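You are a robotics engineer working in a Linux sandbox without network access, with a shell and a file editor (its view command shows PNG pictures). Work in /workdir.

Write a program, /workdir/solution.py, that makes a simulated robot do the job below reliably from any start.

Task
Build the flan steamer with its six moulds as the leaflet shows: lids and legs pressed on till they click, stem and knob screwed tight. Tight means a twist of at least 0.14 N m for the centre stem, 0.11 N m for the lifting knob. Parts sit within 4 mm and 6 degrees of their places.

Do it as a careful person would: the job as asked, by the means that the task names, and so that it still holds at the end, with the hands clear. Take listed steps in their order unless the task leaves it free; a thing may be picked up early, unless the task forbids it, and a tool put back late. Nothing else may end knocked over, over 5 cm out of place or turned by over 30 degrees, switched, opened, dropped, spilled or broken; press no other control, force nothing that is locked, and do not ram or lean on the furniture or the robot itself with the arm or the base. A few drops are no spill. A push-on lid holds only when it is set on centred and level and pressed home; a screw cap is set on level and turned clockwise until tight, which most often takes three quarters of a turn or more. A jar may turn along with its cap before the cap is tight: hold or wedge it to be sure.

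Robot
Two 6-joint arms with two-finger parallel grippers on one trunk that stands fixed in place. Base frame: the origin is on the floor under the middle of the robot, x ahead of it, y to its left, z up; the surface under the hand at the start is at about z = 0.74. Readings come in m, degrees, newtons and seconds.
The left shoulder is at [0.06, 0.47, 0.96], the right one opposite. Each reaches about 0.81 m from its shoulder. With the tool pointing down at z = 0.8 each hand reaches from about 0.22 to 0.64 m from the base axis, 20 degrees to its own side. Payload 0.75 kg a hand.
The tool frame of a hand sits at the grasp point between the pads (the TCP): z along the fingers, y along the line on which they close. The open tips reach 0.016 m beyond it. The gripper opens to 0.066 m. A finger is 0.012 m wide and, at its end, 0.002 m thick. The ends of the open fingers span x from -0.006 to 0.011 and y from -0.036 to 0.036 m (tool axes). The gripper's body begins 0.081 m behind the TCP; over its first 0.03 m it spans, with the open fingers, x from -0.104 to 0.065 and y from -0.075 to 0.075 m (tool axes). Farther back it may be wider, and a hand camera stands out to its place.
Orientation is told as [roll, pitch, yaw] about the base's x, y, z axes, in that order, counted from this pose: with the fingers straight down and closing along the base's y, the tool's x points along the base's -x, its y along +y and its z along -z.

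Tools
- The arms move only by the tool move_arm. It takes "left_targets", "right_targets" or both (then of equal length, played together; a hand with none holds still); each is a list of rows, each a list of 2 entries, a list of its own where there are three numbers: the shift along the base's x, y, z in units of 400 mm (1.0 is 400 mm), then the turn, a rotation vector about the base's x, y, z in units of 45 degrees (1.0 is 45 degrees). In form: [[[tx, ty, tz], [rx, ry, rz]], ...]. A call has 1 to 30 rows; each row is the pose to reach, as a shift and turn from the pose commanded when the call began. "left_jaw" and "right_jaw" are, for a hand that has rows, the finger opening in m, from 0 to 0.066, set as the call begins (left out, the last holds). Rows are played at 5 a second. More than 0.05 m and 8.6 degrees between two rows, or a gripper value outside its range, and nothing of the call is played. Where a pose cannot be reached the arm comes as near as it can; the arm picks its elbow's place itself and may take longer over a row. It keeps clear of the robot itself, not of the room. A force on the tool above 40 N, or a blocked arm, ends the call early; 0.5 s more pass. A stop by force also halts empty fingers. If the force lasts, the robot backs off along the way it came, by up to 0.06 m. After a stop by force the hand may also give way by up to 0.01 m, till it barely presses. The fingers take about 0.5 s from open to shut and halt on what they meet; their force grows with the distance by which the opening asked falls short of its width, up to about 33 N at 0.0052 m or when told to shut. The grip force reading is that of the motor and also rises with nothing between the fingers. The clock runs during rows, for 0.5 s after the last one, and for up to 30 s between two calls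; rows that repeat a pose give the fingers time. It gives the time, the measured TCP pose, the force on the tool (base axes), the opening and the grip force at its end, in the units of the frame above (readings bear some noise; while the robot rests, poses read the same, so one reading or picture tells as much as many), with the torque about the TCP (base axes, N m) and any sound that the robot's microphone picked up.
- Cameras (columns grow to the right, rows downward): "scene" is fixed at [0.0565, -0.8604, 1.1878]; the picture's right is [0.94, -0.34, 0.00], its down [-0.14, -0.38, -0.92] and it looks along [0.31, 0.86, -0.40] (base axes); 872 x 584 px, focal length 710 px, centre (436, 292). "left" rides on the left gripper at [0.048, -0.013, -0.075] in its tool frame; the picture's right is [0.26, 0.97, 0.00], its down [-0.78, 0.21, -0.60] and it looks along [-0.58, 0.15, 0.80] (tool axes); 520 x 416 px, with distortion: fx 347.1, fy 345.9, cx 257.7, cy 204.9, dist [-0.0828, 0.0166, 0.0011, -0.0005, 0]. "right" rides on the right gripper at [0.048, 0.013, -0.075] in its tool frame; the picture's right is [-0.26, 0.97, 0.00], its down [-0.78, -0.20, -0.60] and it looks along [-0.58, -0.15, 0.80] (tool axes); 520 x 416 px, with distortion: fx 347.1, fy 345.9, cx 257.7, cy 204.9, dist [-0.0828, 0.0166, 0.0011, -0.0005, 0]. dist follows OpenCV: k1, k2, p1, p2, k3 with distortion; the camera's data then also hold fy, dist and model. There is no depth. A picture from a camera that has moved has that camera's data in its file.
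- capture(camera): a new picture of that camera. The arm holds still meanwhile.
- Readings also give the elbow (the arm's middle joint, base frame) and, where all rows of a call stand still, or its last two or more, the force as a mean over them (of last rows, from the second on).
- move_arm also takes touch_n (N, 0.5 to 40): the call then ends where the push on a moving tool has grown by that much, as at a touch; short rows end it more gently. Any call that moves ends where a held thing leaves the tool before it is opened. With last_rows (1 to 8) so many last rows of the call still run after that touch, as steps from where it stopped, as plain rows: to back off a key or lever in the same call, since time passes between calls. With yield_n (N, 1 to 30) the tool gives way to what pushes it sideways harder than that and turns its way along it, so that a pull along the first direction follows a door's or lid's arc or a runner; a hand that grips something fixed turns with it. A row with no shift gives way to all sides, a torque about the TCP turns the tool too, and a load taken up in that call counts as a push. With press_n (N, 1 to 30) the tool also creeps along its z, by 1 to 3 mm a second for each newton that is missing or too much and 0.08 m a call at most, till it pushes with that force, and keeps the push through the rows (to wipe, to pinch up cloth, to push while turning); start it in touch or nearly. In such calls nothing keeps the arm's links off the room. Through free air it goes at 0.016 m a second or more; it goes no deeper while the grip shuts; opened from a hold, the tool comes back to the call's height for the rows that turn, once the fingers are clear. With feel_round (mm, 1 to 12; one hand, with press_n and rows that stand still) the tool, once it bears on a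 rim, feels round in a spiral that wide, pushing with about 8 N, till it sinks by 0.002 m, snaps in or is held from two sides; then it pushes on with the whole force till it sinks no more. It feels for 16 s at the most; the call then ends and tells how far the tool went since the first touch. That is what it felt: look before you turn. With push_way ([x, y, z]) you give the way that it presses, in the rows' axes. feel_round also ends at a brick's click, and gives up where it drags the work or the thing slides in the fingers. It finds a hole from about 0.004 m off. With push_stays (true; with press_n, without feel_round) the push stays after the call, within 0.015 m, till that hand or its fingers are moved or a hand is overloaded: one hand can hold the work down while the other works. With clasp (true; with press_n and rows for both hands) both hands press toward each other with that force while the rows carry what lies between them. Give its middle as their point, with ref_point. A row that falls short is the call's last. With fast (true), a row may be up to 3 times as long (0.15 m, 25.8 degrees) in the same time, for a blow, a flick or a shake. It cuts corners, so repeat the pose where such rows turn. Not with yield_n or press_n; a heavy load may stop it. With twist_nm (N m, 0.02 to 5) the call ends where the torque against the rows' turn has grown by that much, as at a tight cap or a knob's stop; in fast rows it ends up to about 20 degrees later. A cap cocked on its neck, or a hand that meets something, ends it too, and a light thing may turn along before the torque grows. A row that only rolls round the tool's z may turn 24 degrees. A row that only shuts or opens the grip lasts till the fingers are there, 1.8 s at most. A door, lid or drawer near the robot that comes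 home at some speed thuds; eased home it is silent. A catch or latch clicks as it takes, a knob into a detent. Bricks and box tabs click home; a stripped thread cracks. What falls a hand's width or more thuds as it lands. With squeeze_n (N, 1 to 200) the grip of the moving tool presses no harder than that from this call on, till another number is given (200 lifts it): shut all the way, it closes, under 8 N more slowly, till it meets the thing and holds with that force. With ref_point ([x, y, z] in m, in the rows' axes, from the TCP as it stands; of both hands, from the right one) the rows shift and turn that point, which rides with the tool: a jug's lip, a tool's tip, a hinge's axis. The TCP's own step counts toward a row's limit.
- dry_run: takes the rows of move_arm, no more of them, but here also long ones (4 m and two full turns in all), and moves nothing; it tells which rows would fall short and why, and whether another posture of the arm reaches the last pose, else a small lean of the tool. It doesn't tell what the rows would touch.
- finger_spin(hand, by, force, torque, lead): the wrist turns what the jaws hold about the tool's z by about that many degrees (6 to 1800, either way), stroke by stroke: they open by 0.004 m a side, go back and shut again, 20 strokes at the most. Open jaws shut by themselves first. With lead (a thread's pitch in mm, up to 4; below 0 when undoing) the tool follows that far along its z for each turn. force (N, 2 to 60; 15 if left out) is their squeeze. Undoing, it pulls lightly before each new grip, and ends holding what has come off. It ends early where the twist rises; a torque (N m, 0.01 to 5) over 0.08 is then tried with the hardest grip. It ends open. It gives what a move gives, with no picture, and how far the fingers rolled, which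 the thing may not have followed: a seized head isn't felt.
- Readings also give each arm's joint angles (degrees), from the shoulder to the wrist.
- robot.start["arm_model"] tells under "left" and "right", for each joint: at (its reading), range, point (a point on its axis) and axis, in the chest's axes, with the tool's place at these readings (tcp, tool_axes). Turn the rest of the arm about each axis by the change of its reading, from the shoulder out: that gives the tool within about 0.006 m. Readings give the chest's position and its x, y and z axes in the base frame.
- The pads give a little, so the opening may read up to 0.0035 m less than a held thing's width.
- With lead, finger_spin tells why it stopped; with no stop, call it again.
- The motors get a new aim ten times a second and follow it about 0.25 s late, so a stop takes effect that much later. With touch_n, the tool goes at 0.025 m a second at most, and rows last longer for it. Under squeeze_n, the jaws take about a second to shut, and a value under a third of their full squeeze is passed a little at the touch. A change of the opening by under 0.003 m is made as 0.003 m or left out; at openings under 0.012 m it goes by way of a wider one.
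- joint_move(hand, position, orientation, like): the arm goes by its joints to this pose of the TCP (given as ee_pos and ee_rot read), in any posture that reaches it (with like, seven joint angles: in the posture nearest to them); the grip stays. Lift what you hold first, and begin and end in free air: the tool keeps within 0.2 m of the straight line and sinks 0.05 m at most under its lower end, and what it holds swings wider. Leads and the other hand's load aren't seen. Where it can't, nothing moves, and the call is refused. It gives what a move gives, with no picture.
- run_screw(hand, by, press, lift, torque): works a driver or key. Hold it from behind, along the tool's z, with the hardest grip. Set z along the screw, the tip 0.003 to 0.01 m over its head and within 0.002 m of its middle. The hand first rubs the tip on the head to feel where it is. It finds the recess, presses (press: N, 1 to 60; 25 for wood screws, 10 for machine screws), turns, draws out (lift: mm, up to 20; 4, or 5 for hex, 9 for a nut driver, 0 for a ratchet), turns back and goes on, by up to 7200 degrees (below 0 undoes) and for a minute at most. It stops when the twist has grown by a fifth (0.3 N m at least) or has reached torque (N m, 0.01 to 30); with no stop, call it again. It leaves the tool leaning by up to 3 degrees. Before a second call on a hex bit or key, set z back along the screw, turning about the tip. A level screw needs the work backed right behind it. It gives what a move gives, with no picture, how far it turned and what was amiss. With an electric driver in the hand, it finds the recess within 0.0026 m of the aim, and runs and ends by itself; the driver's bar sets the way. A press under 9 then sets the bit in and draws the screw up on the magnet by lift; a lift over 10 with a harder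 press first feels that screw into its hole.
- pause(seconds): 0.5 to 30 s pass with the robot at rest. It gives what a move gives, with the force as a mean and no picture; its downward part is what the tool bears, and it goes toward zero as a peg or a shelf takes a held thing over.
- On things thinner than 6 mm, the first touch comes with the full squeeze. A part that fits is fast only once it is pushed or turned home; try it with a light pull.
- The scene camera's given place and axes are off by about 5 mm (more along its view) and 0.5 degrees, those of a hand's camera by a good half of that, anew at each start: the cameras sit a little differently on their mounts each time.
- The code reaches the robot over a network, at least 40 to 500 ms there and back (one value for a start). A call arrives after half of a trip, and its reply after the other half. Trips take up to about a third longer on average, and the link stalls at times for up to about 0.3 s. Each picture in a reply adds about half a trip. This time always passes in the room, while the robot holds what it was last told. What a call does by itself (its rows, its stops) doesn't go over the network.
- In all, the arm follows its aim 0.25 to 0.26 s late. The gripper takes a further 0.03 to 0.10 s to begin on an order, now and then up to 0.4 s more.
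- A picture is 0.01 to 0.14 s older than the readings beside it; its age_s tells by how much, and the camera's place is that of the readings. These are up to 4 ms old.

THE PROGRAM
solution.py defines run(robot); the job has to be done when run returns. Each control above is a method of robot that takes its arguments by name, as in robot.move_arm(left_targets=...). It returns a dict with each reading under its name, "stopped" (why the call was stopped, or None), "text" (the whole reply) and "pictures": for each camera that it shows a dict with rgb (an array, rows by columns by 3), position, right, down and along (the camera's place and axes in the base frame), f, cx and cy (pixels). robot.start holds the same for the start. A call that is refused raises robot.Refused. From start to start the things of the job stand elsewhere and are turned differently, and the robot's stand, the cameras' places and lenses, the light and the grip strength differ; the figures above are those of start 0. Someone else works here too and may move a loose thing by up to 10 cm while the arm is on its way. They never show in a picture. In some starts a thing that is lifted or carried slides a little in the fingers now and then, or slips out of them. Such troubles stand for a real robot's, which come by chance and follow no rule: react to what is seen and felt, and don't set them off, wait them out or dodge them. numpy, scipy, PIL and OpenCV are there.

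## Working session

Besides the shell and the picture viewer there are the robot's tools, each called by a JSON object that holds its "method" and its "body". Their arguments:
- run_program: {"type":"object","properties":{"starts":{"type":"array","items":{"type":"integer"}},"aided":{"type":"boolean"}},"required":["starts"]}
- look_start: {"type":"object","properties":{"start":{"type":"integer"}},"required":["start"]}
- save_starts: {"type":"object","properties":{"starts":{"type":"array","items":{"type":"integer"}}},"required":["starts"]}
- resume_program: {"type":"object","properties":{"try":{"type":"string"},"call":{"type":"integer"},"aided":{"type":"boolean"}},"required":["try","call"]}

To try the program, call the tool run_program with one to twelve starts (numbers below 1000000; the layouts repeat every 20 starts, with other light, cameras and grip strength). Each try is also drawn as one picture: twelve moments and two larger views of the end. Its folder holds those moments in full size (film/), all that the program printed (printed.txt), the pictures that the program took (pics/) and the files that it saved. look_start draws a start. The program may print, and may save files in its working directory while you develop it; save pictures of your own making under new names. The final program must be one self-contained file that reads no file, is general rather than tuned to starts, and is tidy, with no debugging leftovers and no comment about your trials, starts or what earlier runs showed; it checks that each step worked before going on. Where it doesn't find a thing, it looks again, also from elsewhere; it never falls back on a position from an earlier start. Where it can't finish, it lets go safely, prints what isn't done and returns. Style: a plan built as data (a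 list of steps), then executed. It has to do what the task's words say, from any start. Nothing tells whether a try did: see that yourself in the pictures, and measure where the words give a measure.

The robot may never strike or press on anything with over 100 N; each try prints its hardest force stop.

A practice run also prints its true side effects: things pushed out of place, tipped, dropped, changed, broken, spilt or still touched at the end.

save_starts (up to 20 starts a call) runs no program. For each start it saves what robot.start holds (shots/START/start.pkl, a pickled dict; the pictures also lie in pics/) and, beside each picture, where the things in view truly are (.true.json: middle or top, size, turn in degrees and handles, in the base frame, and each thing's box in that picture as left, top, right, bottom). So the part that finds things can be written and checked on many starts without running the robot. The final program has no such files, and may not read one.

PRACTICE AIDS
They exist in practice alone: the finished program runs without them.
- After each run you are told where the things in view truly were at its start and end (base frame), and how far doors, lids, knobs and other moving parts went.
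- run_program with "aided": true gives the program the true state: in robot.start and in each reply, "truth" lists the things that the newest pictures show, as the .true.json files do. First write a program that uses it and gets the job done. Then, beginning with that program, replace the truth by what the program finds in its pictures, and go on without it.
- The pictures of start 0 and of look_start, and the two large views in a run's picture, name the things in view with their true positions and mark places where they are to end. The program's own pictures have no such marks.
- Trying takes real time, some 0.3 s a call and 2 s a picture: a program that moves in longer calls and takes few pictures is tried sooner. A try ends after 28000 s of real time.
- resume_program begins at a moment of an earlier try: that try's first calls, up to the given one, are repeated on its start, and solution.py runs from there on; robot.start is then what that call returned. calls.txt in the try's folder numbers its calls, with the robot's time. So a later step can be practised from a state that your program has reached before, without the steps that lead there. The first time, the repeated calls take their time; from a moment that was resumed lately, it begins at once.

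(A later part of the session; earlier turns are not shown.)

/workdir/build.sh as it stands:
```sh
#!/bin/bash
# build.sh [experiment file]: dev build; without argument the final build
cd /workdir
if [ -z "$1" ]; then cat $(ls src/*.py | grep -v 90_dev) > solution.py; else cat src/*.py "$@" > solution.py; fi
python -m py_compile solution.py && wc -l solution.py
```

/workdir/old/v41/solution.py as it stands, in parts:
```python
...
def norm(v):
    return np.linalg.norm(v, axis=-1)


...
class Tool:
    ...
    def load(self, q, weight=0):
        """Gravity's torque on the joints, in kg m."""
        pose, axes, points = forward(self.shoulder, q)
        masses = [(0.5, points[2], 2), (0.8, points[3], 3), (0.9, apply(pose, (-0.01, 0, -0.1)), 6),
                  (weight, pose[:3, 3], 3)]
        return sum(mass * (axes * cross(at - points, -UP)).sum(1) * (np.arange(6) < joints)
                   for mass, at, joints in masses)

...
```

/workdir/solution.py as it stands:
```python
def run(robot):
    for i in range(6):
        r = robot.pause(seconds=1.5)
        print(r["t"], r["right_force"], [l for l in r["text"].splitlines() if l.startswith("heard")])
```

```bash
cd /workdir && python - <<'E'
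import pickle,json
start,log,first=pickle.load(open('runs/053_start127/rec.pkl','rb'))
for n in range(604,613):
    name,kw,r=log[n-1];print(n,name,{k:(len(v) if isinstance(v,list) else v) for k,v in kw.items()},r.get('t'),r.get('right_ee_pos'),r.get('right_ee_rot'),r.get('right_force'),r.get('right_moment'))
kw=log[608][1]
open('solution.py','w').write('''KW=%r
def run(robot):
    r = robot.move_arm(**KW)
    print(r["t"], r["right_force"], [l for l in r["text"].splitlines() if l.startswith("heard")])
'''%kw)
E
```

```text
604 move_arm {'right_targets': 16} 1082.2 [0.297, -0.0094, 0.9325] [0.0, 2.3, -141.6] [3.5, 4.4, 0.4] [-0.1, 0.07, 0.0]
605 move_arm {'right_targets': 3} 1083.5 [0.2955, -0.0084, 0.9324] [-0.3, 1.8, -140.9] [-5.4, -9.5, -1.2] [0.19, -0.13, -0.03]
606 move_arm {'right_targets': 3} 1084.7 [0.2963, -0.0091, 0.9314] [0.0, 1.9, -140.9] [1.9, 2.2, 2.0] [-0.17, 0.14, -0.02]
607 move_arm {'right_jaw': 0.0, 'right_targets': 2} 1085.7 [0.2965, -0.0093, 0.9314] [0.0, 1.9, -140.9] [-0.4, -1.4, 0.3] [0.04, -0.06, 0.02]
608 move_arm {'right_targets': 3} 1086.9 [0.2967, -0.0095, 0.9312] [0.0, 1.8, -140.9] [4.1, 7.4, 17.9] [-0.08, 0.17, 0.03]
609 move_arm {'twist_nm': 0.1, 'right_targets': 29} 1093.3 [0.2968, -0.0102, 0.9302] [1.3, 1.2, -96.3] [2.0, 1.9, 11.7] [0.16, -0.03, 0.03]
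610 move_arm {'right_targets': 3} 1094.6 [0.2969, -0.0101, 0.9303] [1.3, 1.2, -96.3] [3.4, 7.7, 5.3] [-0.34, 0.06, -0.05]
611 move_arm {'right_jaw': 0.054, 'right_targets': 2} 1095.8 [0.2971, -0.0103, 0.9296] [1.5, 1.2, -96.2] [4.3, 6.4, 0.9] [-0.11, 0.1, 0.02]
612 capture {'camera': 'right'} None None None None None
```

{"method": "resume_program", "body": {"try": "053_start127", "call": 608}}

```text
start 127: the program ran to its end; ended at 1093 s after 1 calls; force stops 0; side effects: flan knob is still touched; picture: runs/055_start127/film.png
truly, at the start (base frame, m): steamer base middle [0.446, -0.019, 0.753], turned -84.0 degrees; pudding mould middle [0.475, 0.335, 0.765], turned -90.0 degrees; pudding mould middle [0.475, 0.245, 0.765], turned -90.0 degrees; pudding mould middle [0.475, 0.155, 0.765], turned -90.0 degrees; pudding mould middle [0.38, 0.359, 0.765], turned -110.0 degrees; pudding mould middle [0.55, 0.421, 0.761], turned 92.0 degrees; pudding mould middle [0.372, 0.135, 0.765], turned -62.0 degrees; steamer shelf middle [0.44, -0.255, 0.756], turned -90.0 degrees; mould lid middle [0.273, 0.337, 0.755], turned -90.0 degrees; mould lid middle [0.268, -0.222, 0.755], turned 101.0 degrees; mould lid middle [0.273, -0.305, 0.755], turned -90.0 degrees; mould lid middle [0.273, -0.397, 0.755], turned -90.0 degrees; shelf leg middle [0.495, -0.373, 0.782], turned -90.0 degrees; shelf leg middle [0.46, -0.417, 0.782], turned -90.0 degrees; shelf leg middle [0.425, -0.373, 0.782], turned -90.0 degrees; centre stem middle [0.375, -0.417, 0.822], turned -90.0 degrees
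truly, at the end (base frame, m): steamer base middle [0.298, -0.016, 0.753], turned -90.0 degrees; pudding mould middle [0.247, -0.016, 0.774], turned -130.0 degrees; pudding mould middle [0.264, -0.116, 0.766], turned 144.0 degrees; pudding mould middle [0.324, 0.029, 0.845], turned -158.0 degrees; pudding mould middle [0.325, -0.061, 0.774], turned -169.0 degrees; pudding mould middle [0.246, -0.016, 0.845], turned 59.0 degrees; pudding mould middle [0.325, 0.029, 0.774], turned -78.0 degrees; steamer shelf middle [0.298, -0.016, 0.833], turned -90.0 degrees; mould lid middle [0.325, 0.029, 0.8], turned -123.0 degrees; mould lid middle [0.324, 0.029, 0.871], turned -92.0 degrees; mould lid middle [0.246, -0.016, 0.871], turned -152.0 degrees; mould lid middle [0.246, -0.135, 0.772], turned 89.0 degrees; mould lid middle [0.247, -0.016, 0.8], turned -45.0 degrees; mould lid middle [0.325, -0.061, 0.8], turned -104.0 degrees; shelf leg middle [0.265, -0.075, 0.792], turned -46.0 degrees; shelf leg middle [0.367, -0.016, 0.792], turned -33.0 degrees
1093.3 [2.4, 1.9, 11.1] ['heard: thud']
```

```bash
cd /workdir && python - <<'E'
import pickle
start,log,first=pickle.load(open('runs/053_start127/rec.pkl','rb'))
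kw=log[608][1]
open('solution.py','w').write('''KW=%r
def run(robot):
    KW["right_targets"] = [[[t[0]+1e-5,t[1],t[2]],r] for t,r in KW["right_targets"]]
    r = robot.move_arm(**KW)
    print(r["t"], r["right_force"], [l for l in r["text"].splitlines() if l.startswith("heard")])
'''%kw)
E
```

```text
(no output)
```

{"method": "resume_program", "body": {"try": "053_start127", "call": 608}}

```text
start 127: the program ran to its end; ended at 1093 s after 1 calls; force stops 0; side effects: flan knob is still touched; picture: runs/056_start127/film.png
truly, at the start (base frame, m): steamer base middle [0.446, -0.019, 0.753], turned -84.0 degrees; pudding mould middle [0.475, 0.335, 0.765], turned -90.0 degrees; pudding mould middle [0.475, 0.245, 0.765], turned -90.0 degrees; pudding mould middle [0.475, 0.155, 0.765], turned -90.0 degrees; pudding mould middle [0.38, 0.359, 0.765], turned -110.0 degrees; pudding mould middle [0.55, 0.421, 0.761], turned 92.0 degrees; pudding mould middle [0.372, 0.135, 0.765], turned -62.0 degrees; steamer shelf middle [0.44, -0.255, 0.756], turned -90.0 degrees; mould lid middle [0.273, 0.337, 0.755], turned -90.0 degrees; mould lid middle [0.268, -0.222, 0.755], turned 101.0 degrees; mould lid middle [0.273, -0.305, 0.755], turned -90.0 degrees; mould lid middle [0.273, -0.397, 0.755], turned -90.0 degrees; shelf leg middle [0.495, -0.373, 0.782], turned -90.0 degrees; shelf leg middle [0.46, -0.417, 0.782], turned -90.0 degrees; shelf leg middle [0.425, -0.373, 0.782], turned -90.0 degrees; centre stem middle [0.375, -0.417, 0.822], turned -90.0 degrees
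truly, at the end (base frame, m): steamer base middle [0.298, -0.016, 0.753], turned -90.0 degrees; pudding mould middle [0.247, -0.016, 0.774], turned -130.0 degrees; pudding mould middle [0.264, -0.116, 0.766], turned 144.0 degrees; pudding mould middle [0.324, 0.029, 0.845], turned -158.0 degrees; pudding mould middle [0.325, -0.061, 0.774], turned -169.0 degrees; pudding mould middle [0.246, -0.016, 0.845], turned 59.0 degrees; pudding mould middle [0.325, 0.029, 0.774], turned -78.0 degrees; steamer shelf middle [0.298, -0.016, 0.833], turned -90.0 degrees; mould lid middle [0.325, 0.029, 0.8], turned -123.0 degrees; mould lid middle [0.324, 0.029, 0.871], turned -92.0 degrees; mould lid middle [0.246, -0.016, 0.871], turned -152.0 degrees; mould lid middle [0.246, -0.135, 0.772], turned 89.0 degrees; mould lid middle [0.247, -0.016, 0.8], turned -45.0 degrees; mould lid middle [0.325, -0.061, 0.8], turned -104.0 degrees; shelf leg middle [0.265, -0.075, 0.792], turned -46.0 degrees; shelf leg middle [0.367, -0.016, 0.792], turned -33.0 degrees
1093.3 [2.4, 1.9, 11.1] ['heard: thud']
```

```bash
cd /workdir && sed -i 's/t\[0\]+1e-5/t[0]+6e-4/' solution.py && sed -i 's/^    r = robot.move_arm/    robot.pause(seconds=0.5)\n    r = robot.move_arm/' solution.py && tail -5 solution.py | cut -c1-120
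```

```text
def run(robot):
    KW["right_targets"] = [[[t[0]+6e-4,t[1],t[2]],r] for t,r in KW["right_targets"]]
    robot.pause(seconds=0.5)
    r = robot.move_arm(**KW)
    print(r["t"], r["right_force"], [l for l in r["text"].splitlines() if l.startswith("heard")])
```

{"method": "resume_program", "body": {"try": "053_start127", "call": 608}}

```text
start 127: the program ran to its end; ended at 1095 s after 2 calls; force stops 0; side effects: flan knob is still touched; picture: runs/057_start127/film.png
truly, at the start (base frame, m): steamer base middle [0.446, -0.019, 0.753], turned -84.0 degrees; pudding mould middle [0.475, 0.335, 0.765], turned -90.0 degrees; pudding mould middle [0.475, 0.245, 0.765], turned -90.0 degrees; pudding mould middle [0.475, 0.155, 0.765], turned -90.0 degrees; pudding mould middle [0.38, 0.359, 0.765], turned -110.0 degrees; pudding mould middle [0.55, 0.421, 0.761], turned 92.0 degrees; pudding mould middle [0.372, 0.135, 0.765], turned -62.0 degrees; steamer shelf middle [0.44, -0.255, 0.756], turned -90.0 degrees; mould lid middle [0.273, 0.337, 0.755], turned -90.0 degrees; mould lid middle [0.268, -0.222, 0.755], turned 101.0 degrees; mould lid middle [0.273, -0.305, 0.755], turned -90.0 degrees; mould lid middle [0.273, -0.397, 0.755], turned -90.0 degrees; shelf leg middle [0.495, -0.373, 0.782], turned -90.0 degrees; shelf leg middle [0.46, -0.417, 0.782], turned -90.0 degrees; shelf leg middle [0.425, -0.373, 0.782], turned -90.0 degrees; centre stem middle [0.375, -0.417, 0.822], turned -90.0 degrees
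truly, at the end (base frame, m): steamer base middle [0.298, -0.015, 0.753], turned -89.0 degrees; pudding mould middle [0.247, -0.017, 0.774], turned -129.0 degrees; pudding mould middle [0.325, -0.059, 0.845], turned -123.0 degrees; pudding mould middle [0.326, -0.059, 0.774], turned -169.0 degrees; pudding mould middle [0.247, -0.016, 0.845], turned 62.0 degrees; pudding mould middle [0.324, 0.03, 0.774], turned -76.0 degrees; steamer shelf middle [0.298, -0.015, 0.833], turned -89.0 degrees; mould lid middle [0.324, 0.03, 0.8], turned -120.0 degrees; mould lid middle [0.324, 0.031, 0.871], turned -89.0 degrees; mould lid middle [0.247, -0.016, 0.871], turned -149.0 degrees; mould lid middle [0.325, -0.059, 0.871], turned 131.0 degrees; mould lid middle [0.247, -0.017, 0.8], turned -44.0 degrees; mould lid middle [0.326, -0.059, 0.8], turned -104.0 degrees; shelf leg middle [0.266, -0.075, 0.792], turned -45.0 degrees; shelf leg middle [0.367, -0.014, 0.792], turned -33.0 degrees; shelf leg middle [0.264, 0.043, 0.792], turned -119.0 degrees
1094.5 [0.9, 2.4, 10.8] []
```

```bash
cd /workdir; python - <<'E'
import pickle
start,log,first=pickle.load(open('runs/053_start127/rec.pkl','rb'))
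kw=log[608][1];print(kw['right_targets'][0],kw['right_targets'][-1])
open('solution.py','w').write('''import numpy as np
AX=np.array(%r);AX/=np.linalg.norm(AX)
def run(robot):
    last={}
    for i in range(140):
        s=1 if i%%2==0 else -1
        rows=[[[0,0,0],(AX*s*k*10.5/45).tolist()] for k in range(1,30)]
        r = robot.move_arm(right_targets=rows)
        heard=[l for l in r["text"].splitlines() if l.startswith("heard")]
        if heard or r["stopped"] or i%%35==0: print(i,r["t"],r["right_force"],heard,r["stopped"])
        if i%%2:
            T=robot.capture(camera="scene")["truth"]
            T=T["things"] if isinstance(T,dict) else T
            now={(t["name"][-5:],)+tuple(np.round((np.array(t["centre"])-(.005,.005,.005))/.02).astype(int).tolist()):t["yaw"] for t in T}
            ch={k:round(v-last[k],1) for k,v in now.items() if k in last and abs((v-last[k]+180)%%360-180)>1.1}
            if ch: print(i,ch)
            if i==1: print(T[0])
            last=now
'''%(kw['right_targets'][0][1],))
E
```

```text
[[0.0, 0.0, 0.0], [0.0036328252244629752, 0.0005684581231533803, -0.24203488659343136]] [[0.0, 0.0, 0.0], [-0.014710299755203576, -0.002301841920045248, 0.9800652420685607]]
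```

{"method": "resume_program", "body": {"try": "053_start127", "call": 608, "aided": true}}

```text
start 127: the program ran to its end; ended at 2002 s after 210 calls; force stops 0; side effects: flan knob is still touched; picture: runs/058_start127/film.png
truly, at the start (base frame, m): steamer base middle [0.446, -0.019, 0.753], turned -84.0 degrees; pudding mould middle [0.475, 0.335, 0.765], turned -90.0 degrees; pudding mould middle [0.475, 0.245, 0.765], turned -90.0 degrees; pudding mould middle [0.475, 0.155, 0.765], turned -90.0 degrees; pudding mould middle [0.38, 0.359, 0.765], turned -110.0 degrees; pudding mould middle [0.55, 0.421, 0.761], turned 92.0 degrees; pudding mould middle [0.372, 0.135, 0.765], turned -62.0 degrees; steamer shelf middle [0.44, -0.255, 0.756], turned -90.0 degrees; mould lid middle [0.273, 0.337, 0.755], turned -90.0 degrees; mould lid middle [0.268, -0.222, 0.755], turned 101.0 degrees; mould lid middle [0.273, -0.305, 0.755], turned -90.0 degrees; mould lid middle [0.273, -0.397, 0.755], turned -90.0 degrees; shelf leg middle [0.495, -0.373, 0.782], turned -90.0 degrees; shelf leg middle [0.46, -0.417, 0.782], turned -90.0 degrees; shelf leg middle [0.425, -0.373, 0.782], turned -90.0 degrees; centre stem middle [0.375, -0.417, 0.822], turned -90.0 degrees
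truly, at the end (base frame, m): steamer base middle [0.291, -0.03, 0.758], turned -82.0 degrees; pudding mould middle [0.241, -0.036, 0.781], turned -122.0 degrees; pudding mould middle [0.326, -0.065, 0.851], turned -116.0 degrees; pudding mould middle [0.314, 0.024, 0.846], turned -148.0 degrees; pudding mould middle [0.324, -0.069, 0.78], turned -162.0 degrees; pudding mould middle [0.243, -0.031, 0.852], turned 69.0 degrees; pudding mould middle [0.311, 0.02, 0.775], turned -69.0 degrees; steamer shelf middle [0.293, -0.025, 0.838], turned -82.0 degrees; mould lid middle [0.312, 0.021, 0.801], turned -113.0 degrees; mould lid middle [0.314, 0.026, 0.872], turned -82.0 degrees; mould lid middle [0.244, -0.03, 0.878], turned -142.0 degrees; mould lid middle [0.327, -0.063, 0.877], turned 138.0 degrees; mould lid middle [0.241, -0.035, 0.807], turned -37.0 degrees; mould lid middle [0.325, -0.068, 0.806], turned -97.0 degrees; shelf leg middle [0.268, -0.091, 0.801], turned -37.0 degrees; shelf leg middle [0.36, -0.018, 0.794], turned -25.0 degrees
lid', 16, -4, 40): -3.0, ('f leg', 13, -5, 40): -3.0, ('f leg', 18, -2, 39): -3.0}
111 {(' base', 14, -2, 38): -40.0, ('shelf', 14, -2, 42): -40.0}
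113 {(' base', 14, -2, 38): 241.0, ('mould', 17, -1, 39): 188.0, ('mould', 13, 0, 42): 56.0, ('mould', 14, -4, 42): 210.0, ('mould', 12, 0, 39): 201.0, ('mould', 17, -1, 42): -262.0, ('mould', 14, -4, 39): -26.0, ('d lid', 14, -4, 40): 225.0, ('d lid', 14, -4, 44): 21.0, ('d lid', 13, 0, 44): -198.0, ('d lid', 17, -1, 40): 317.0, ('d lid', 12, 0, 40): 181.0, ('f leg', 11, -3, 40): 253.0}
115 {(' base', 14, -2, 38): -5.0, ('mould', 17, -1, 39): -5.0, ('mould', 13, 0, 42): -5.0, ('mould', 14, -4, 42): -5.0, ('mould', 12, 0, 39): -5.0, ('mould', 17, -1, 42): -5.0, ('mould', 14, -4, 39): -5.0, ('d lid', 14, -4, 40): -5.0, ('d lid', 14, -4, 44): -5.0, ('d lid', 17, -1, 43): -5.0, ('d lid', 13, 0, 44): -5.0, ('d lid', 17, -1, 40): -5.0, ('f leg', 15, 2, 39): -5.0, ('f leg', 11, -3, 40): -5.0}
117 {(' base', 14, -2, 38): -262.0, ('shelf', 14, -2, 42): -262.0}
119 {(' base', 14, -2, 38): 270.0, ('shelf', 14, -2, 42): 270.0}
121 {(' base', 14, -2, 38): -2.0, ('mould', 17, -1, 39): -2.0, ('mould', 12, 0, 42): -2.0, ('mould', 14, -4, 42): -2.0, ('mould', 12, 0, 39): -2.0, ('mould', 14, -4, 39): -2.0, ('d lid', 14, -4, 40): -2.0, ('d lid', 14, -4, 44): -2.0, ('d lid', 17, 0, 43): -2.0, ('d lid', 12, 0, 44): -2.0, ('d lid', 17, -1, 40): -2.0, ('d lid', 12, 0, 40): -2.0, ('f leg', 15, 2, 39): -2.0, ('f leg', 11, -3, 40): -2.0}
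123 {(' base', 14, -2, 38): 36.0, ('shelf', 14, -2, 42): 35.0}
125 {(' base', 14, -2, 38): -313.0, ('shelf', 14, -2, 42): -313.0}
127 {(' base', 14, -2, 38): 7.0, ('mould', 13, -3, 42): 7.0, ('mould', 17, -2, 42): 7.0, ('mould', 17, -2, 39): 8.0, ('d lid', 17, -2, 40): 7.0, ('d lid', 17, -2, 44): 7.0, ('d lid', 14, 1, 43): 7.0, ('d lid', 13, -3, 44): 7.0, ('f leg', 11, -1, 40): 7.0}
131 {(' base', 14, -2, 38): 171.0, ('shelf', 14, -2, 42): 171.0}
133 {(' base', 14, -2, 38): -27.0, ('shelf', 14, -2, 42): -27.0}
137 {(' base', 14, -2, 38): -62.0, ('shelf', 14, -2, 42): -62.0}
139 {(' base', 14, -2, 38): -3.0, ('mould', 12, -2, 39): -2.0, ('mould', 15, 1, 42): -2.0, ('mould', 16, -4, 39): -2.0, ('mould', 12, -2, 42): -2.0, ('mould', 15, 1, 38): -2.0, ('shelf', 14, -2, 42): -3.0, ('d lid', 15, 1, 40): -2.0, ('d lid', 15, 1, 43): -2.0, ('d lid', 12, -2, 44): -2.0, ('d lid', 16, -3, 44): -2.0, ('d lid', 12, -2, 40): -2.0, ('d lid', 16, -4, 40): -2.0, ('f leg', 13, -5, 40): -2.0, ('f leg', 18, -1, 39): -2.0}
```

```bash
cd /workdir; grep -c thud runs/058_start127/printed.txt; cut -c1-150 runs/058_start127/printed.txt | head -24; ./build.sh
```

```text
0
0 1093.3 [3.1, 3.5, 10.9] [] None
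{'name': 'steamer base', 'centre': [0.298, -0.015, 0.753], 'size': [0.142, 0.155, 0.027], 'yaw': -89.0, 'tilt': 0, 'foot_top_z': [0.74, 0.767]}
35 1322.8 [2.6, 4.2, 15.6] [] None
65 {('f leg', 18, -1, 39): -2.0}
69 {('mould', 12, -1, 38): -5.0, ('mould', 16, -4, 42): -5.0, ('mould', 16, -4, 38): -6.0, ('mould', 12, -1, 42): -6.0, ('d lid', 16, 1, 40): -5.0, ('
70 1552.0 [-0.3, 0.8, -0.1] [] None
71 {('mould', 12, -1, 38): -2.0, ('mould', 16, -4, 42): -2.0, ('mould', 16, -4, 38): -2.0, ('mould', 12, -1, 42): -2.0, ('d lid', 16, 1, 40): -2.0, ('
73 {(' base', 14, -1, 37): -11.0, ('shelf', 14, -1, 41): -11.0, ('f leg', 12, -4, 39): -11.0, ('f leg', 18, -2, 39): -11.0}
75 {('mould', 15, -4, 42): -2.0, ('mould', 12, 0, 42): -3.0, ('d lid', 16, 0, 40): -3.0, ('d lid', 12, 0, 43): -2.0, ('d lid', 12, 0, 40): -2.0, ('d l
77 {('mould', 12, 0, 39): -9.0, ('mould', 15, -4, 42): -9.0, ('mould', 12, 0, 42): -8.0, ('shelf', 14, -1, 42): -8.0, ('d lid', 17, 0, 43): -9.0, ('d 
79 {(' base', 14, -2, 38): 16.0, ('mould', 15, -4, 42): 16.0, ('shelf', 14, -1, 42): 16.0, ('d lid', 15, -4, 44): 17.0}
81 {(' base', 14, -2, 38): -17.0, ('shelf', 14, -1, 42): -17.0}
83 {(' base', 14, -2, 38): -23.0, ('mould', 14, -4, 42): -22.0, ('shelf', 14, -1, 42): -23.0, ('d lid', 14, -4, 44): -23.0}
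85 {(' base', 14, -2, 38): 323.0, ('shelf', 14, -1, 42): 323.0}
87 {(' base', 14, -2, 38): -6.0, ('mould', 17, -3, 42): -6.0, ('mould', 12, -3, 39): -6.0, ('d lid', 17, -3, 40): -7.0, ('d lid', 17, -3, 44): -6.0, (
89 {(' base', 14, -2, 38): -4.0, ('mould', 15, 1, 38): -4.0, ('mould', 12, -2, 42): -4.0, ('mould', 15, 1, 42): -3.0, ('mould', 16, -3, 39): -3.0, ('s
91 {(' base', 14, -2, 38): -2.0, ('mould', 15, 1, 38): -2.0, ('mould', 12, -2, 42): -2.0, ('mould', 16, -3, 42): -2.0, ('mould', 12, -2, 39): -3.0, ('
93 {(' base', 14, -2, 38): -3.0, ('mould', 15, 1, 38): -2.0, ('mould', 12, -2, 42): -2.0, ('mould', 16, -3, 42): -3.0, ('mould', 12, -2, 39): -2.0, ('
95 {(' base', 14, -2, 38): -318.0, ('shelf', 14, -1, 42): -318.0}
97 {(' base', 14, -2, 38): 41.0, ('shelf', 14, -1, 42): 41.0}
99 {(' base', 14, -2, 38): -21.0, ('shelf', 14, -1, 42): -21.0}
101 {(' base', 14, -2, 38): 92.0}
103 {(' base', 14, -2, 38): -38.0, ('shelf', 14, -2, 42): -38.0}
105 1780.2 [-1.1, -1.5, 0.3] [] None
1950 solution.py
```

```bash
cd /workdir && cat src/20_shapes.py; sed -n '/^class Part/,/^class View/p' src/30_vision.py | head -70; cat src/35_finding.py
```

```text
# ---------------------------------------------------------------- shapes of the parts

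def slices(profile):
    """Radii and heights of discs, at most 15 mm apart, that together bound a turned body."""
    found = {}
    for a, b in zip(profile, profile[1:]):
        for r, z in np.linspace(a[:2], b[:2], 2 + int(abs(b[1] - a[1]) / 15)):
            found[round(z)] = max(r, found.get(round(z), 0))
    return [(r, z) for z, r in found.items() if r > 0]


class Shape:
    """A part made of turned bodies and flat bars, given in mm with the origin under its middle.

    A body is (x, y, profile). The profile runs from the bottom up the outside and down the inside
    as (radius, height, weight); the weight says how well that corner shows as an edge.
    A bar is (bearing, from radius, to radius, half width, bottom, top). An octagon is (radius, height).
    """

    def __init__(self, bodies, bars=(), octagons=()):
        self.octagons = MM * np.array(octagons)
        self.circles = np.array([(x * MM, y * MM, r * MM, z * MM, w)
                                 for x, y, profile in bodies for r, z, w in profile if w])
        self.bands = MM * np.array([(x, y, a[0], a[1], b[0], b[1] + 0.01 * (a[1] == b[1]))
                                    for x, y, profile in bodies for a, b in zip(profile, profile[1:])])
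        self.discs = MM * np.array([(x, y, z, r) for x, y, profile in bodies for r, z in slices(profile)])
        self.bars = [(rot_z(bar[0]), *(MM * np.array(bar[1:]))) for bar in bars]
        self.radius = (norm(self.bands[:, :2]) + self.bands[:, [2, 4]].max(1)).max()
        self.height = self.bands[:, [3, 5]].max()

    def edges(self, eye, step):
        """Points, tangents and weights of the edges seen from eye, hidden ones included."""
        found = []

        def add_line(a, b, weight):
            n = max(2, int(norm(b - a) / step))
            along = (np.arange(n)[:, None] + 0.5) / n
            found.append((a + along * (b - a), np.tile((b - a) / norm(b - a), (n, 1)), np.full(n, weight)))

        for x, y, r, z, weight in self.circles:
            n = max(10, int(2 * np.pi * r / step))
            a = np.arange(n) * 2 * np.pi / n
            found.append((np.c_[x + r * np.cos(a), y + r * np.sin(a), np.full(n, z)],
                          np.c_[-np.sin(a), np.cos(a), np.zeros(n)], np.full(n, weight)))
        for x, y, r0, z0, r1, z1 in self.bands:
            if z1 - z0 < 4 * MM:
                continue
            cosine = (r0 + (r1 - r0) * (eye[2] - z0) / (z1 - z0)) / norm(eye[:2] - (x, y))
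            for sign in (-1, 1) if abs(cosine) < 0.97 else ():
                out = rot_z(bearing(eye[:2] - (x, y)) + sign * np.arccos(cosine))[:, 0]
                add_line((x, y, z0) + out * r0, (x, y, z1) + out * r1, 1.0)
        for turn, start, end, half, _, top in self.bars:
            for y in (-half, half):
                add_line(turn @ (start, y, top), turn @ (end, y, top), 1.0)
        for (r, z), k in itertools.product(self.octagons, range(8)):
            add_line(rot_z((k - 0.5) * 45 * DEG) @ (r, 0, z), rot_z((k + 0.5) * 45 * DEG) @ (r, 0, z), 1.0)
        return [np.concatenate(column) for column in zip(*found)]

    def hides(self, points, eye, skip=0.8 * MM):
        """Which of the points this part hides from eye."""
        ray = eye - points
        ray /= norm(ray)[:, None]
        ray[np.abs(ray[:, 2]) < 1e-6, 2] = 1e-6
        x, y, r0, z0, r1, z1 = self.bands.T[:, :, None]
        t0, t1 = (z0 - points[:, 2]) / ray[:, 2], (z1 - points[:, 2]) / ray[:, 2]
        near, far = np.maximum(np.minimum(t0, t1), skip), np.maximum(t0, t1)
        slope = (r1 - r0) / (z1 - z0)
        dx, dy, r, dr = points[:, 0] - x, points[:, 1] - y, r0 + slope * (points[:, 2] - z0), slope * ray[:, 2]
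        a = ray[:, 0] ** 2 + ray[:, 1] ** 2 - dr ** 2 + 1e-12
        b = dx * ray[:, 0] + dy * ray[:, 1] - r * dr
        gaps = np.array([np.hypot(dx + t * ray[:, 0], dy + t * ray[:, 1]) - (r + t * dr)
                         for t in (near, far, np.clip(-b / a, near, far))])
        hidden = ((far > near) & (gaps.min(0) < -0.02 * MM) & (gaps.max(0) > -0.02 * MM)).any(0)
        for turn, _, end, half, bottom, top in self.bars:
            for z in (bottom, top):
                t = (z - points[:, 2]) / ray[:, 2]
                hit = (points + t[:, None] * ray) @ turn
                hidden |= (t > skip) & (hit[:, 0] > 0) & (hit[:, 0] < end) & (np.abs(hit[:, 1]) < half)
        return hidden


SPOKES = [k * 120 * DEG for k in range(3)]
PEGS = [rot_z(a) @ (68, 0, 0) for a in SPOKES]
SEATS = [rot_z(a) @ (-52, 0, 0) for a in SPOKES]


def spider(z, hub, spoke_end):
    """The base or the shelf: three seats and three spokes whose underside lies at z."""
    seat = [(0, z, 0), (26, z, 0.4), (26.1, z + 10, 1), (24, z + 10, 0), (23, z + 9, 0.4),
            (23, z + 3.6, 0.7), (0, z + 3.6, 0)]
    bodies = [(0, 0, hub)] + [(*p[:2], spoke_end) for p in PEGS] + [(*p[:2], seat) for p in SEATS]
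    bars = [(a, 13, 60, 5, z, z + 3) for a in SPOKES] + [(a + np.pi, 13, 26, 5, z, z + 3) for a in SPOKES]
    return Shape(bodies, bars)


SHAPES = {
    "base": spider(10, [(0, 10, 0), (12, 10, 0), (12, 13, 0), (2.9, 13, 0.6), (2.9, 26, 0), (2, 27, 0.3), (0, 27, 0)],
                   [(0, 0, 0), (7.8, 0, 0), (7.8, 10, 0), (9, 10, 0), (9.1, 13, 1), (2.9, 13, 0.6), (2.9, 21, 0.3),
                    (2, 22, 0), (0, 22, 0)]),
    "shelf": spider(0, [(6.5, 0, 0), (11, 0, 0), (11, 3, 0.3), (11, 24, 1), (8, 24, 0), (6.5, 22.6, 0.7), (6.5, 0, 0)],
                    [(3.5, 0, 0), (9, 0, 0.5), (9, 6, 1), (5, 6, 0.4), (3.5, 4.3, 0.6), (3.5, 0, 0)]),
    "mould": Shape([(0, 0, [(0, 0, 0), (20, 0, 0), (21.7, 3, 0.4), (27, 35, 0), (27.1, 42, 1), (24.2, 42, 1),
                            (19.2, 4.5, 0.4), (0, 4.5, 0)])]),
    "lid": Shape([(0, 0, [(0, 0, 0), (30.5, 0, 0.8), (30.5, 8, 1), (8.5, 10, 0.5), (9, 20.5, 0.6), (7.5, 22, 0),
                          (0, 22, 0)])]),
    "leg": Shape([(0, 0, [(0, 0, 0), (7, 0, 1), (7, 68, 1), (2.9, 68, 0.4), (2.9, 76, 0.3), (2, 77, 0), (0, 77, 0)])]),
    "stem": Shape([(0, 0, [(0, 0, 0), (6, 0, 1), (6, 92, 0), (11.8, 92, 1), (11.8, 144, 1), (2.8, 144, 0.4),
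                           (2.8, 154, 0.3), (0, 154, 0)])]),
    "knob": Shape([(0, 0, [(0, 0, 0), (10.5, 0, 0.5), (10.5, 14.5, 0), (18.4, 14.5, 0), (18.4, 18, 0), (18.4, 21, 0),
                           (18.4, 24, 0), (0, 28, 0)])], octagons=[(20, 14.5), (20, 24)]),
}
RODS = ("stem", "leg")  # these may lean or lie after a fall

# Corners of the near and the far finger as the right camera sees them, in mm from the pad's plane:
# the first four are its outline round the tip, the rest its mount.
FINGERS = MM * np.array([
    [(15.7, 14.3, -16.1), (9.2, 0.1, 16.6), (-1.5, 0.2, 17.2), (-20.6, 5.3, -41.4),
     (24, 8, -39), (26, 30, -40), (16, 36, -53), (-10, 30, -60), (-22, 4, -60)],
    [(15.3, -13.3, -15.3), (8.8, 0.4, 16.5), (-1.7, 0.1, 17.1), (-17.8, -3.3, -35.2),
     (20, -1, -35), (22, -32, -33), (17, -40, -42), (-10, -30, -70), (-22, -2, -70)]])
PAD_MIDDLE = 3 * MM
PADS = frame((PAD_MIDDLE, 0, 8 * MM))
TIP = 17 * MM


class Part(Node):
    def __init__(self, belief, kind, pose, sigmas):
        super().__init__(belief, None, pose, sigmas)
        self.kind, self.shape = kind, SHAPES[kind]

    def rides_on(self, node):
        return self is node or isinstance(self.parent, Part) and self.parent.rides_on(node)

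    def lies(self):
        return tilt(self.pose()) > 60 * DEG

    def doubt(self, across, along, tip, turn):
        """Sigmas of its pose; the turn of a round part that stands does not count."""
        counts = self.kind in ("base", "shelf", "knob") or tilt(self.pose()) > 6 * DEG
        return spread(across, along, tip, turn if counts else 0.001)


class Tool:
    """An arm's true tool frame: the read joints plus fixed offsets, flex under weight, and play."""

    OFFSET = DEG * np.array([1.0, 1.2, 1.8, 3.0, 2.5, 3.0])
    FLEX = DEG * np.array([0.01, 0.8, 1.0, 4.0, 5.0, 0.01])
    PLAY = DEG * np.array([0.05, 0.06, 0.08, 0.15, 0.15, 0.15])

    def __init__(self, belief, shoulder):
        self.belief, self.shoulder = belief, shoulder
        self.offset, self.flex, self.play = (belief.add(s) for s in (self.OFFSET, self.FLEX, self.PLAY))
        self.q = None

    def load(self, q, weight=0):
        """Gravity's torque on the joints, in kg m."""
        pose, axes, points = forward(self.shoulder, q)
        masses = [(0.5, points[2], 2), (0.8, points[3], 3), (0.9, apply(pose, (-0.01, 0, -0.1)), 6),
                  (weight, pose[:3, 3], 3)]
        return sum(mass * (axes * cross(at - points, -UP)).sum(1) * (np.arange(6) < joints)
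                   for mass, at, joints in masses)

    def read(self, pose):
        q = joints_for(self.shoulder, pose)
        if self.q is not None:
            self.belief.fade(self.play, np.exp(-np.abs(q - self.q).max() / (15 * DEG)), self.PLAY)
        self.q, self.torque = q, self.load(q)

    def error(self, torque):
        x = self.belief.x
        return x[self.offset] + x[self.flex] * torque + x[self.play]

    def pose(self):
        return forward(self.shoulder, self.q + self.error(self.torque))[0]

    def jacobian(self):
        _, axes, points = forward(self.shoulder, self.q + self.error(self.torque))
        j = np.zeros((6, len(self.belief.x)))
        j[:, self.offset] = j[:, self.play] = np.c_[np.cross(points, axes), axes].T
        j[:, self.flex] = j[:, self.play] * self.torque
        return j

    def reading_for(self, pose):
        """The joint readings at which the tool truly has this pose."""
        q = joints_for(self.shoulder, pose)
        return q - self.error(self.load(q))


# ---------------------------------------------------------------- fitting edges

def outline(view, part, others=(), pixels=3.0, pose=None):
    """The part's edges that the view can see: points and tangents in its frame, and weights."""
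    pose = part.pose() if pose is None else pose
    eye = view.camera.place()
    middle = apply(pose, (0, 0, part.shape.height / 2))


# ---------------------------------------------------------------- finding parts on the table

GRID = 2 * MM
CELL = 20
MAP = np.stack(np.meshgrid(0.16 + GRID * np.arange(19 * CELL), -0.72 + GRID * np.arange(36 * CELL), [TRAY_Z - MM],
                           indexing="ij"), -1)[:, :, 0]
SEAT = Shape([(0, 0, [(0, 7, 0), (26, 7, 0.4), (26.1, 17, 1), (24, 17, 0), (23, 16, 0.4), (23, 10.6, 0.7),
                      (0, 10.6, 0)])])


def evidence(view, shape, area, rest=np.eye(4)):
    """For each place of the map within area: how much of the shape's outline there lies on edges,
    and how much of it is in view. rest is how the shape lies on that place."""
    camera = view.camera.pose()
    eye = camera[:3, 3]
    result = np.zeros((2, *MAP.shape[:2]), np.float32)
    for i, j in itertools.product(range(0, MAP.shape[0], CELL), range(0, MAP.shape[1], CELL)):
        cell = np.s_[i:i + CELL, j:j + CELL]
        middle = MAP[cell].mean((0, 1))
        scale = view.focal[0] / norm(middle - eye)
        if not area[cell].any() or scale < 550 or (middle - eye) @ camera[:3, 2] < 0.6 * norm(middle - eye):
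            continue
        pose = shifted(rest, middle)
        local_eye = apply(inverse(pose), eye)
        points, tangents, weights = shape.edges(local_eye, max(4 / scale, 3 * MM))
        seen = ~shape.hides(points, local_eye)
        points = apply(pose, points[seen])
        uv, normals = view.project_edges(points, tangents[seen] @ pose[:3, :3].T, camera)
        weights = balanced(weights[seen], normals)
        slopes = (view.project(points + MM * np.eye(3)[:2, None], camera) - uv) / MM
        uv = (uv + np.tensordot((MAP[cell] - middle)[..., :2], slopes, 1)).astype(np.float32)
        blur = np.clip(round(1.5 * scale * GRID) / 2, 1.5, 3.0)
        result[(0, *cell)] = view.agreement(uv, normals, blur) @ weights
        result[(1, *cell)] = sample(view.clear, uv) @ weights
    return result


def score_map(views, shape, area, rest=np.eye(4)):
    """How well the views together show the shape at each place: about 0.6 where it is, 0.2 elsewhere."""
    matched = seen = 0
    for view in views:
        maps = evidence(view.recalled(), shape, area, rest)
        matched, seen = matched + cv2.dilate(maps[0], np.ones((3, 3), np.uint8)), seen + maps[1]
    return area * matched / (seen + 0.3)


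def shine(views, shape, pose):
    """The share of a lying rod's length at which the views show something paler than on both sides of it."""
    axis = apply(pose, np.outer(np.linspace(0.05, 0.85, 20) * shape.height, UP))
    aside = np.cross(pose[:3, 2], UP) * (shape.radius + 8 * MM)
    paler = []
    for view in views:
        uv = view.recalled().project(np.array([axis, axis + aside, axis - aside]))
        middle, *sides = sample(cv2.dilate(view.rgb.min(2), np.ones((5, 5), np.uint8)), uv)
        paler += list((middle > 1.15 * np.maximum(*sides))[sample(view.clear, uv).min(0) > 0.99])
    return sum(paler) / (len(paler) + 5)


def spider_map(seats):
    """From the score of single seats, the best score of three round each place, and their turn."""
    seats = cv2.dilate(seats, np.ones((3, 3), np.uint8))
    best, turns = np.zeros((2, *seats.shape))
    for turn in np.arange(-60, 60, 3) * DEG:
        offsets = [np.round((rot_z(turn) @ seat)[:2] * MM / GRID).astype(int) for seat in SEATS]
        scores = sum(np.roll(seats, -offset, (0, 1)) for offset in offsets) / 3
        best, turns = np.maximum(scores, best), np.where(scores > best, turn, turns)
    return best, turns


def peaks(scores, count, apart):
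    """The map's best places, as (score, index), no two of them nearer than apart."""
    scores, found = cv2.GaussianBlur(scores.astype(np.float32), (0, 0), 0.8), []
    for _ in range(count):
        index = np.unravel_index(scores.argmax(), scores.shape)
        found.append((scores[index], index))
        scores[norm(MAP - MAP[index]) < apart] = 0
    return found


def table_picture(views):
    """The table's colours from above, one pixel for each place of the map."""
    layers = []
    for view in views:
        camera = view.recalled().camera.pose()
        uv, rays = view.project(MAP), MAP - camera[:3, 3]
        seen = (sample(view.clear, uv) > 0.99) & (rays @ camera[:3, 2] > 0.6 * norm(rays))
        layers.append(np.where(seen[..., None], sample(cv2.blur(view.rgb, (3, 3)), uv), np.int16(256)))
    layers = np.sort(layers, 0)
    middle = (layers < 256).sum(0, keepdims=True) // 2
    return np.take_along_axis(layers, middle, 0)[0] % 256.0


def patches(mask, least_area):
    """Outlines of the mask's large patches, as (column, row) points, largest first."""
    mask = cv2.morphologyEx(mask.astype(np.uint8), cv2.MORPH_OPEN, np.ones((5, 5), np.uint8))
    contours, _ = cv2.findContours(mask, cv2.RETR_EXTERNAL, cv2.CHAIN_APPROX_NONE)
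    found = sorted(contours, key=cv2.contourArea, reverse=True)
    return [points[:, 0] for points in found if cv2.contourArea(points) * GRID ** 2 > least_area]


def rectangle(points):
    """The corners of the rectangle whose sides run along most of a ragged outline."""
    middle, found = (points.min(0) + points.max(0)) / 2, []
    for turn in np.arange(-45, 45) * DEG:
        axes = rot_z(turn)[:2, :2]
        offsets = np.round((points - middle) @ axes).astype(int).T
        votes = [np.convolve(np.bincount(u[u > 0.6 * u.max()]), (1, 2, 2, 2, 1))[2:] for u in (*offsets, *-offsets)]
        a, b, c, d = (side.argmax() for side in votes)
        corners = middle + np.array([(a, b), (a, -d), (-c, -d), (-c, b)]) @ axes.T
        found.append((sum(side.max() for side in votes), corners))
    return max(found, key=lambda entry: entry[0])[1].astype(np.float32)


def depth_inside(outlines):
    """For each place of the map, how far inside the outlines it is; below zero outside."""
    mask = np.zeros(MAP.shape[:2], np.uint8)
    for corners in outlines:
        cv2.fillConvexPoly(mask, corners.round().astype(np.int32), 1)
    return GRID * (cv2.distanceTransform(mask, cv2.DIST_L2, 5) - cv2.distanceTransform(1 - mask, cv2.DIST_L2, 5))


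def on_map(layer, points):
    return sample(layer, ((points - MAP[0, 0]) / GRID)[..., 1::-1])
```

```bash
cd /workdir; ls; wc -l solution.py src/*; cat build.sh
```

```text
__pycache__
a1.py
a2.py
a3.py
build.sh
dev.py
dr.py
dr2.py
ed.py
ex
exp.py
explib.py
f1.py
f2.py
g1.py
g2.py
g3.py
g4.py
g5.py
g6.py
g7.py
h1.py
h2.py
h3.py
k1.py
k2.py
k3.py
k4.py
k5.py
k6.py
k7.py
k8.py
k9.py
kin.py
l1.py
lg.py
mon.sh
mont.py
old
p1.py
p2.py
pics
plot.py
rs.py
runs
s1.py
s2.py
s3.py
s4.py
s5.py
s6.py
s7.py
s8.py
s9.py
shots
show.py
sl.py
sl2.py
solution.py
src
st.py
st2.py
start0
t1.py
tmp
tw.py
u1.py
u2.py
u3.py
vis0.py
w1.py
y1.py
  1950 solution.py
   133 src/10_geom.py
   125 src/20_shapes.py
   358 src/30_vision.py
   125 src/35_finding.py
   216 src/40_arm.py
   174 src/50_room.py
   193 src/60_planning.py
   626 src/70_job.py
   113 src/90_dev.py
  4013 total
#!/bin/bash
# build.sh [experiment file]: dev build; without argument the final build
cd /workdir
if [ -z "$1" ]; then cat $(ls src/*.py | grep -v 90_dev) > solution.py; else cat src/*.py "$@" > solution.py; fi
python -m py_compile solution.py && wc -l solution.py
```

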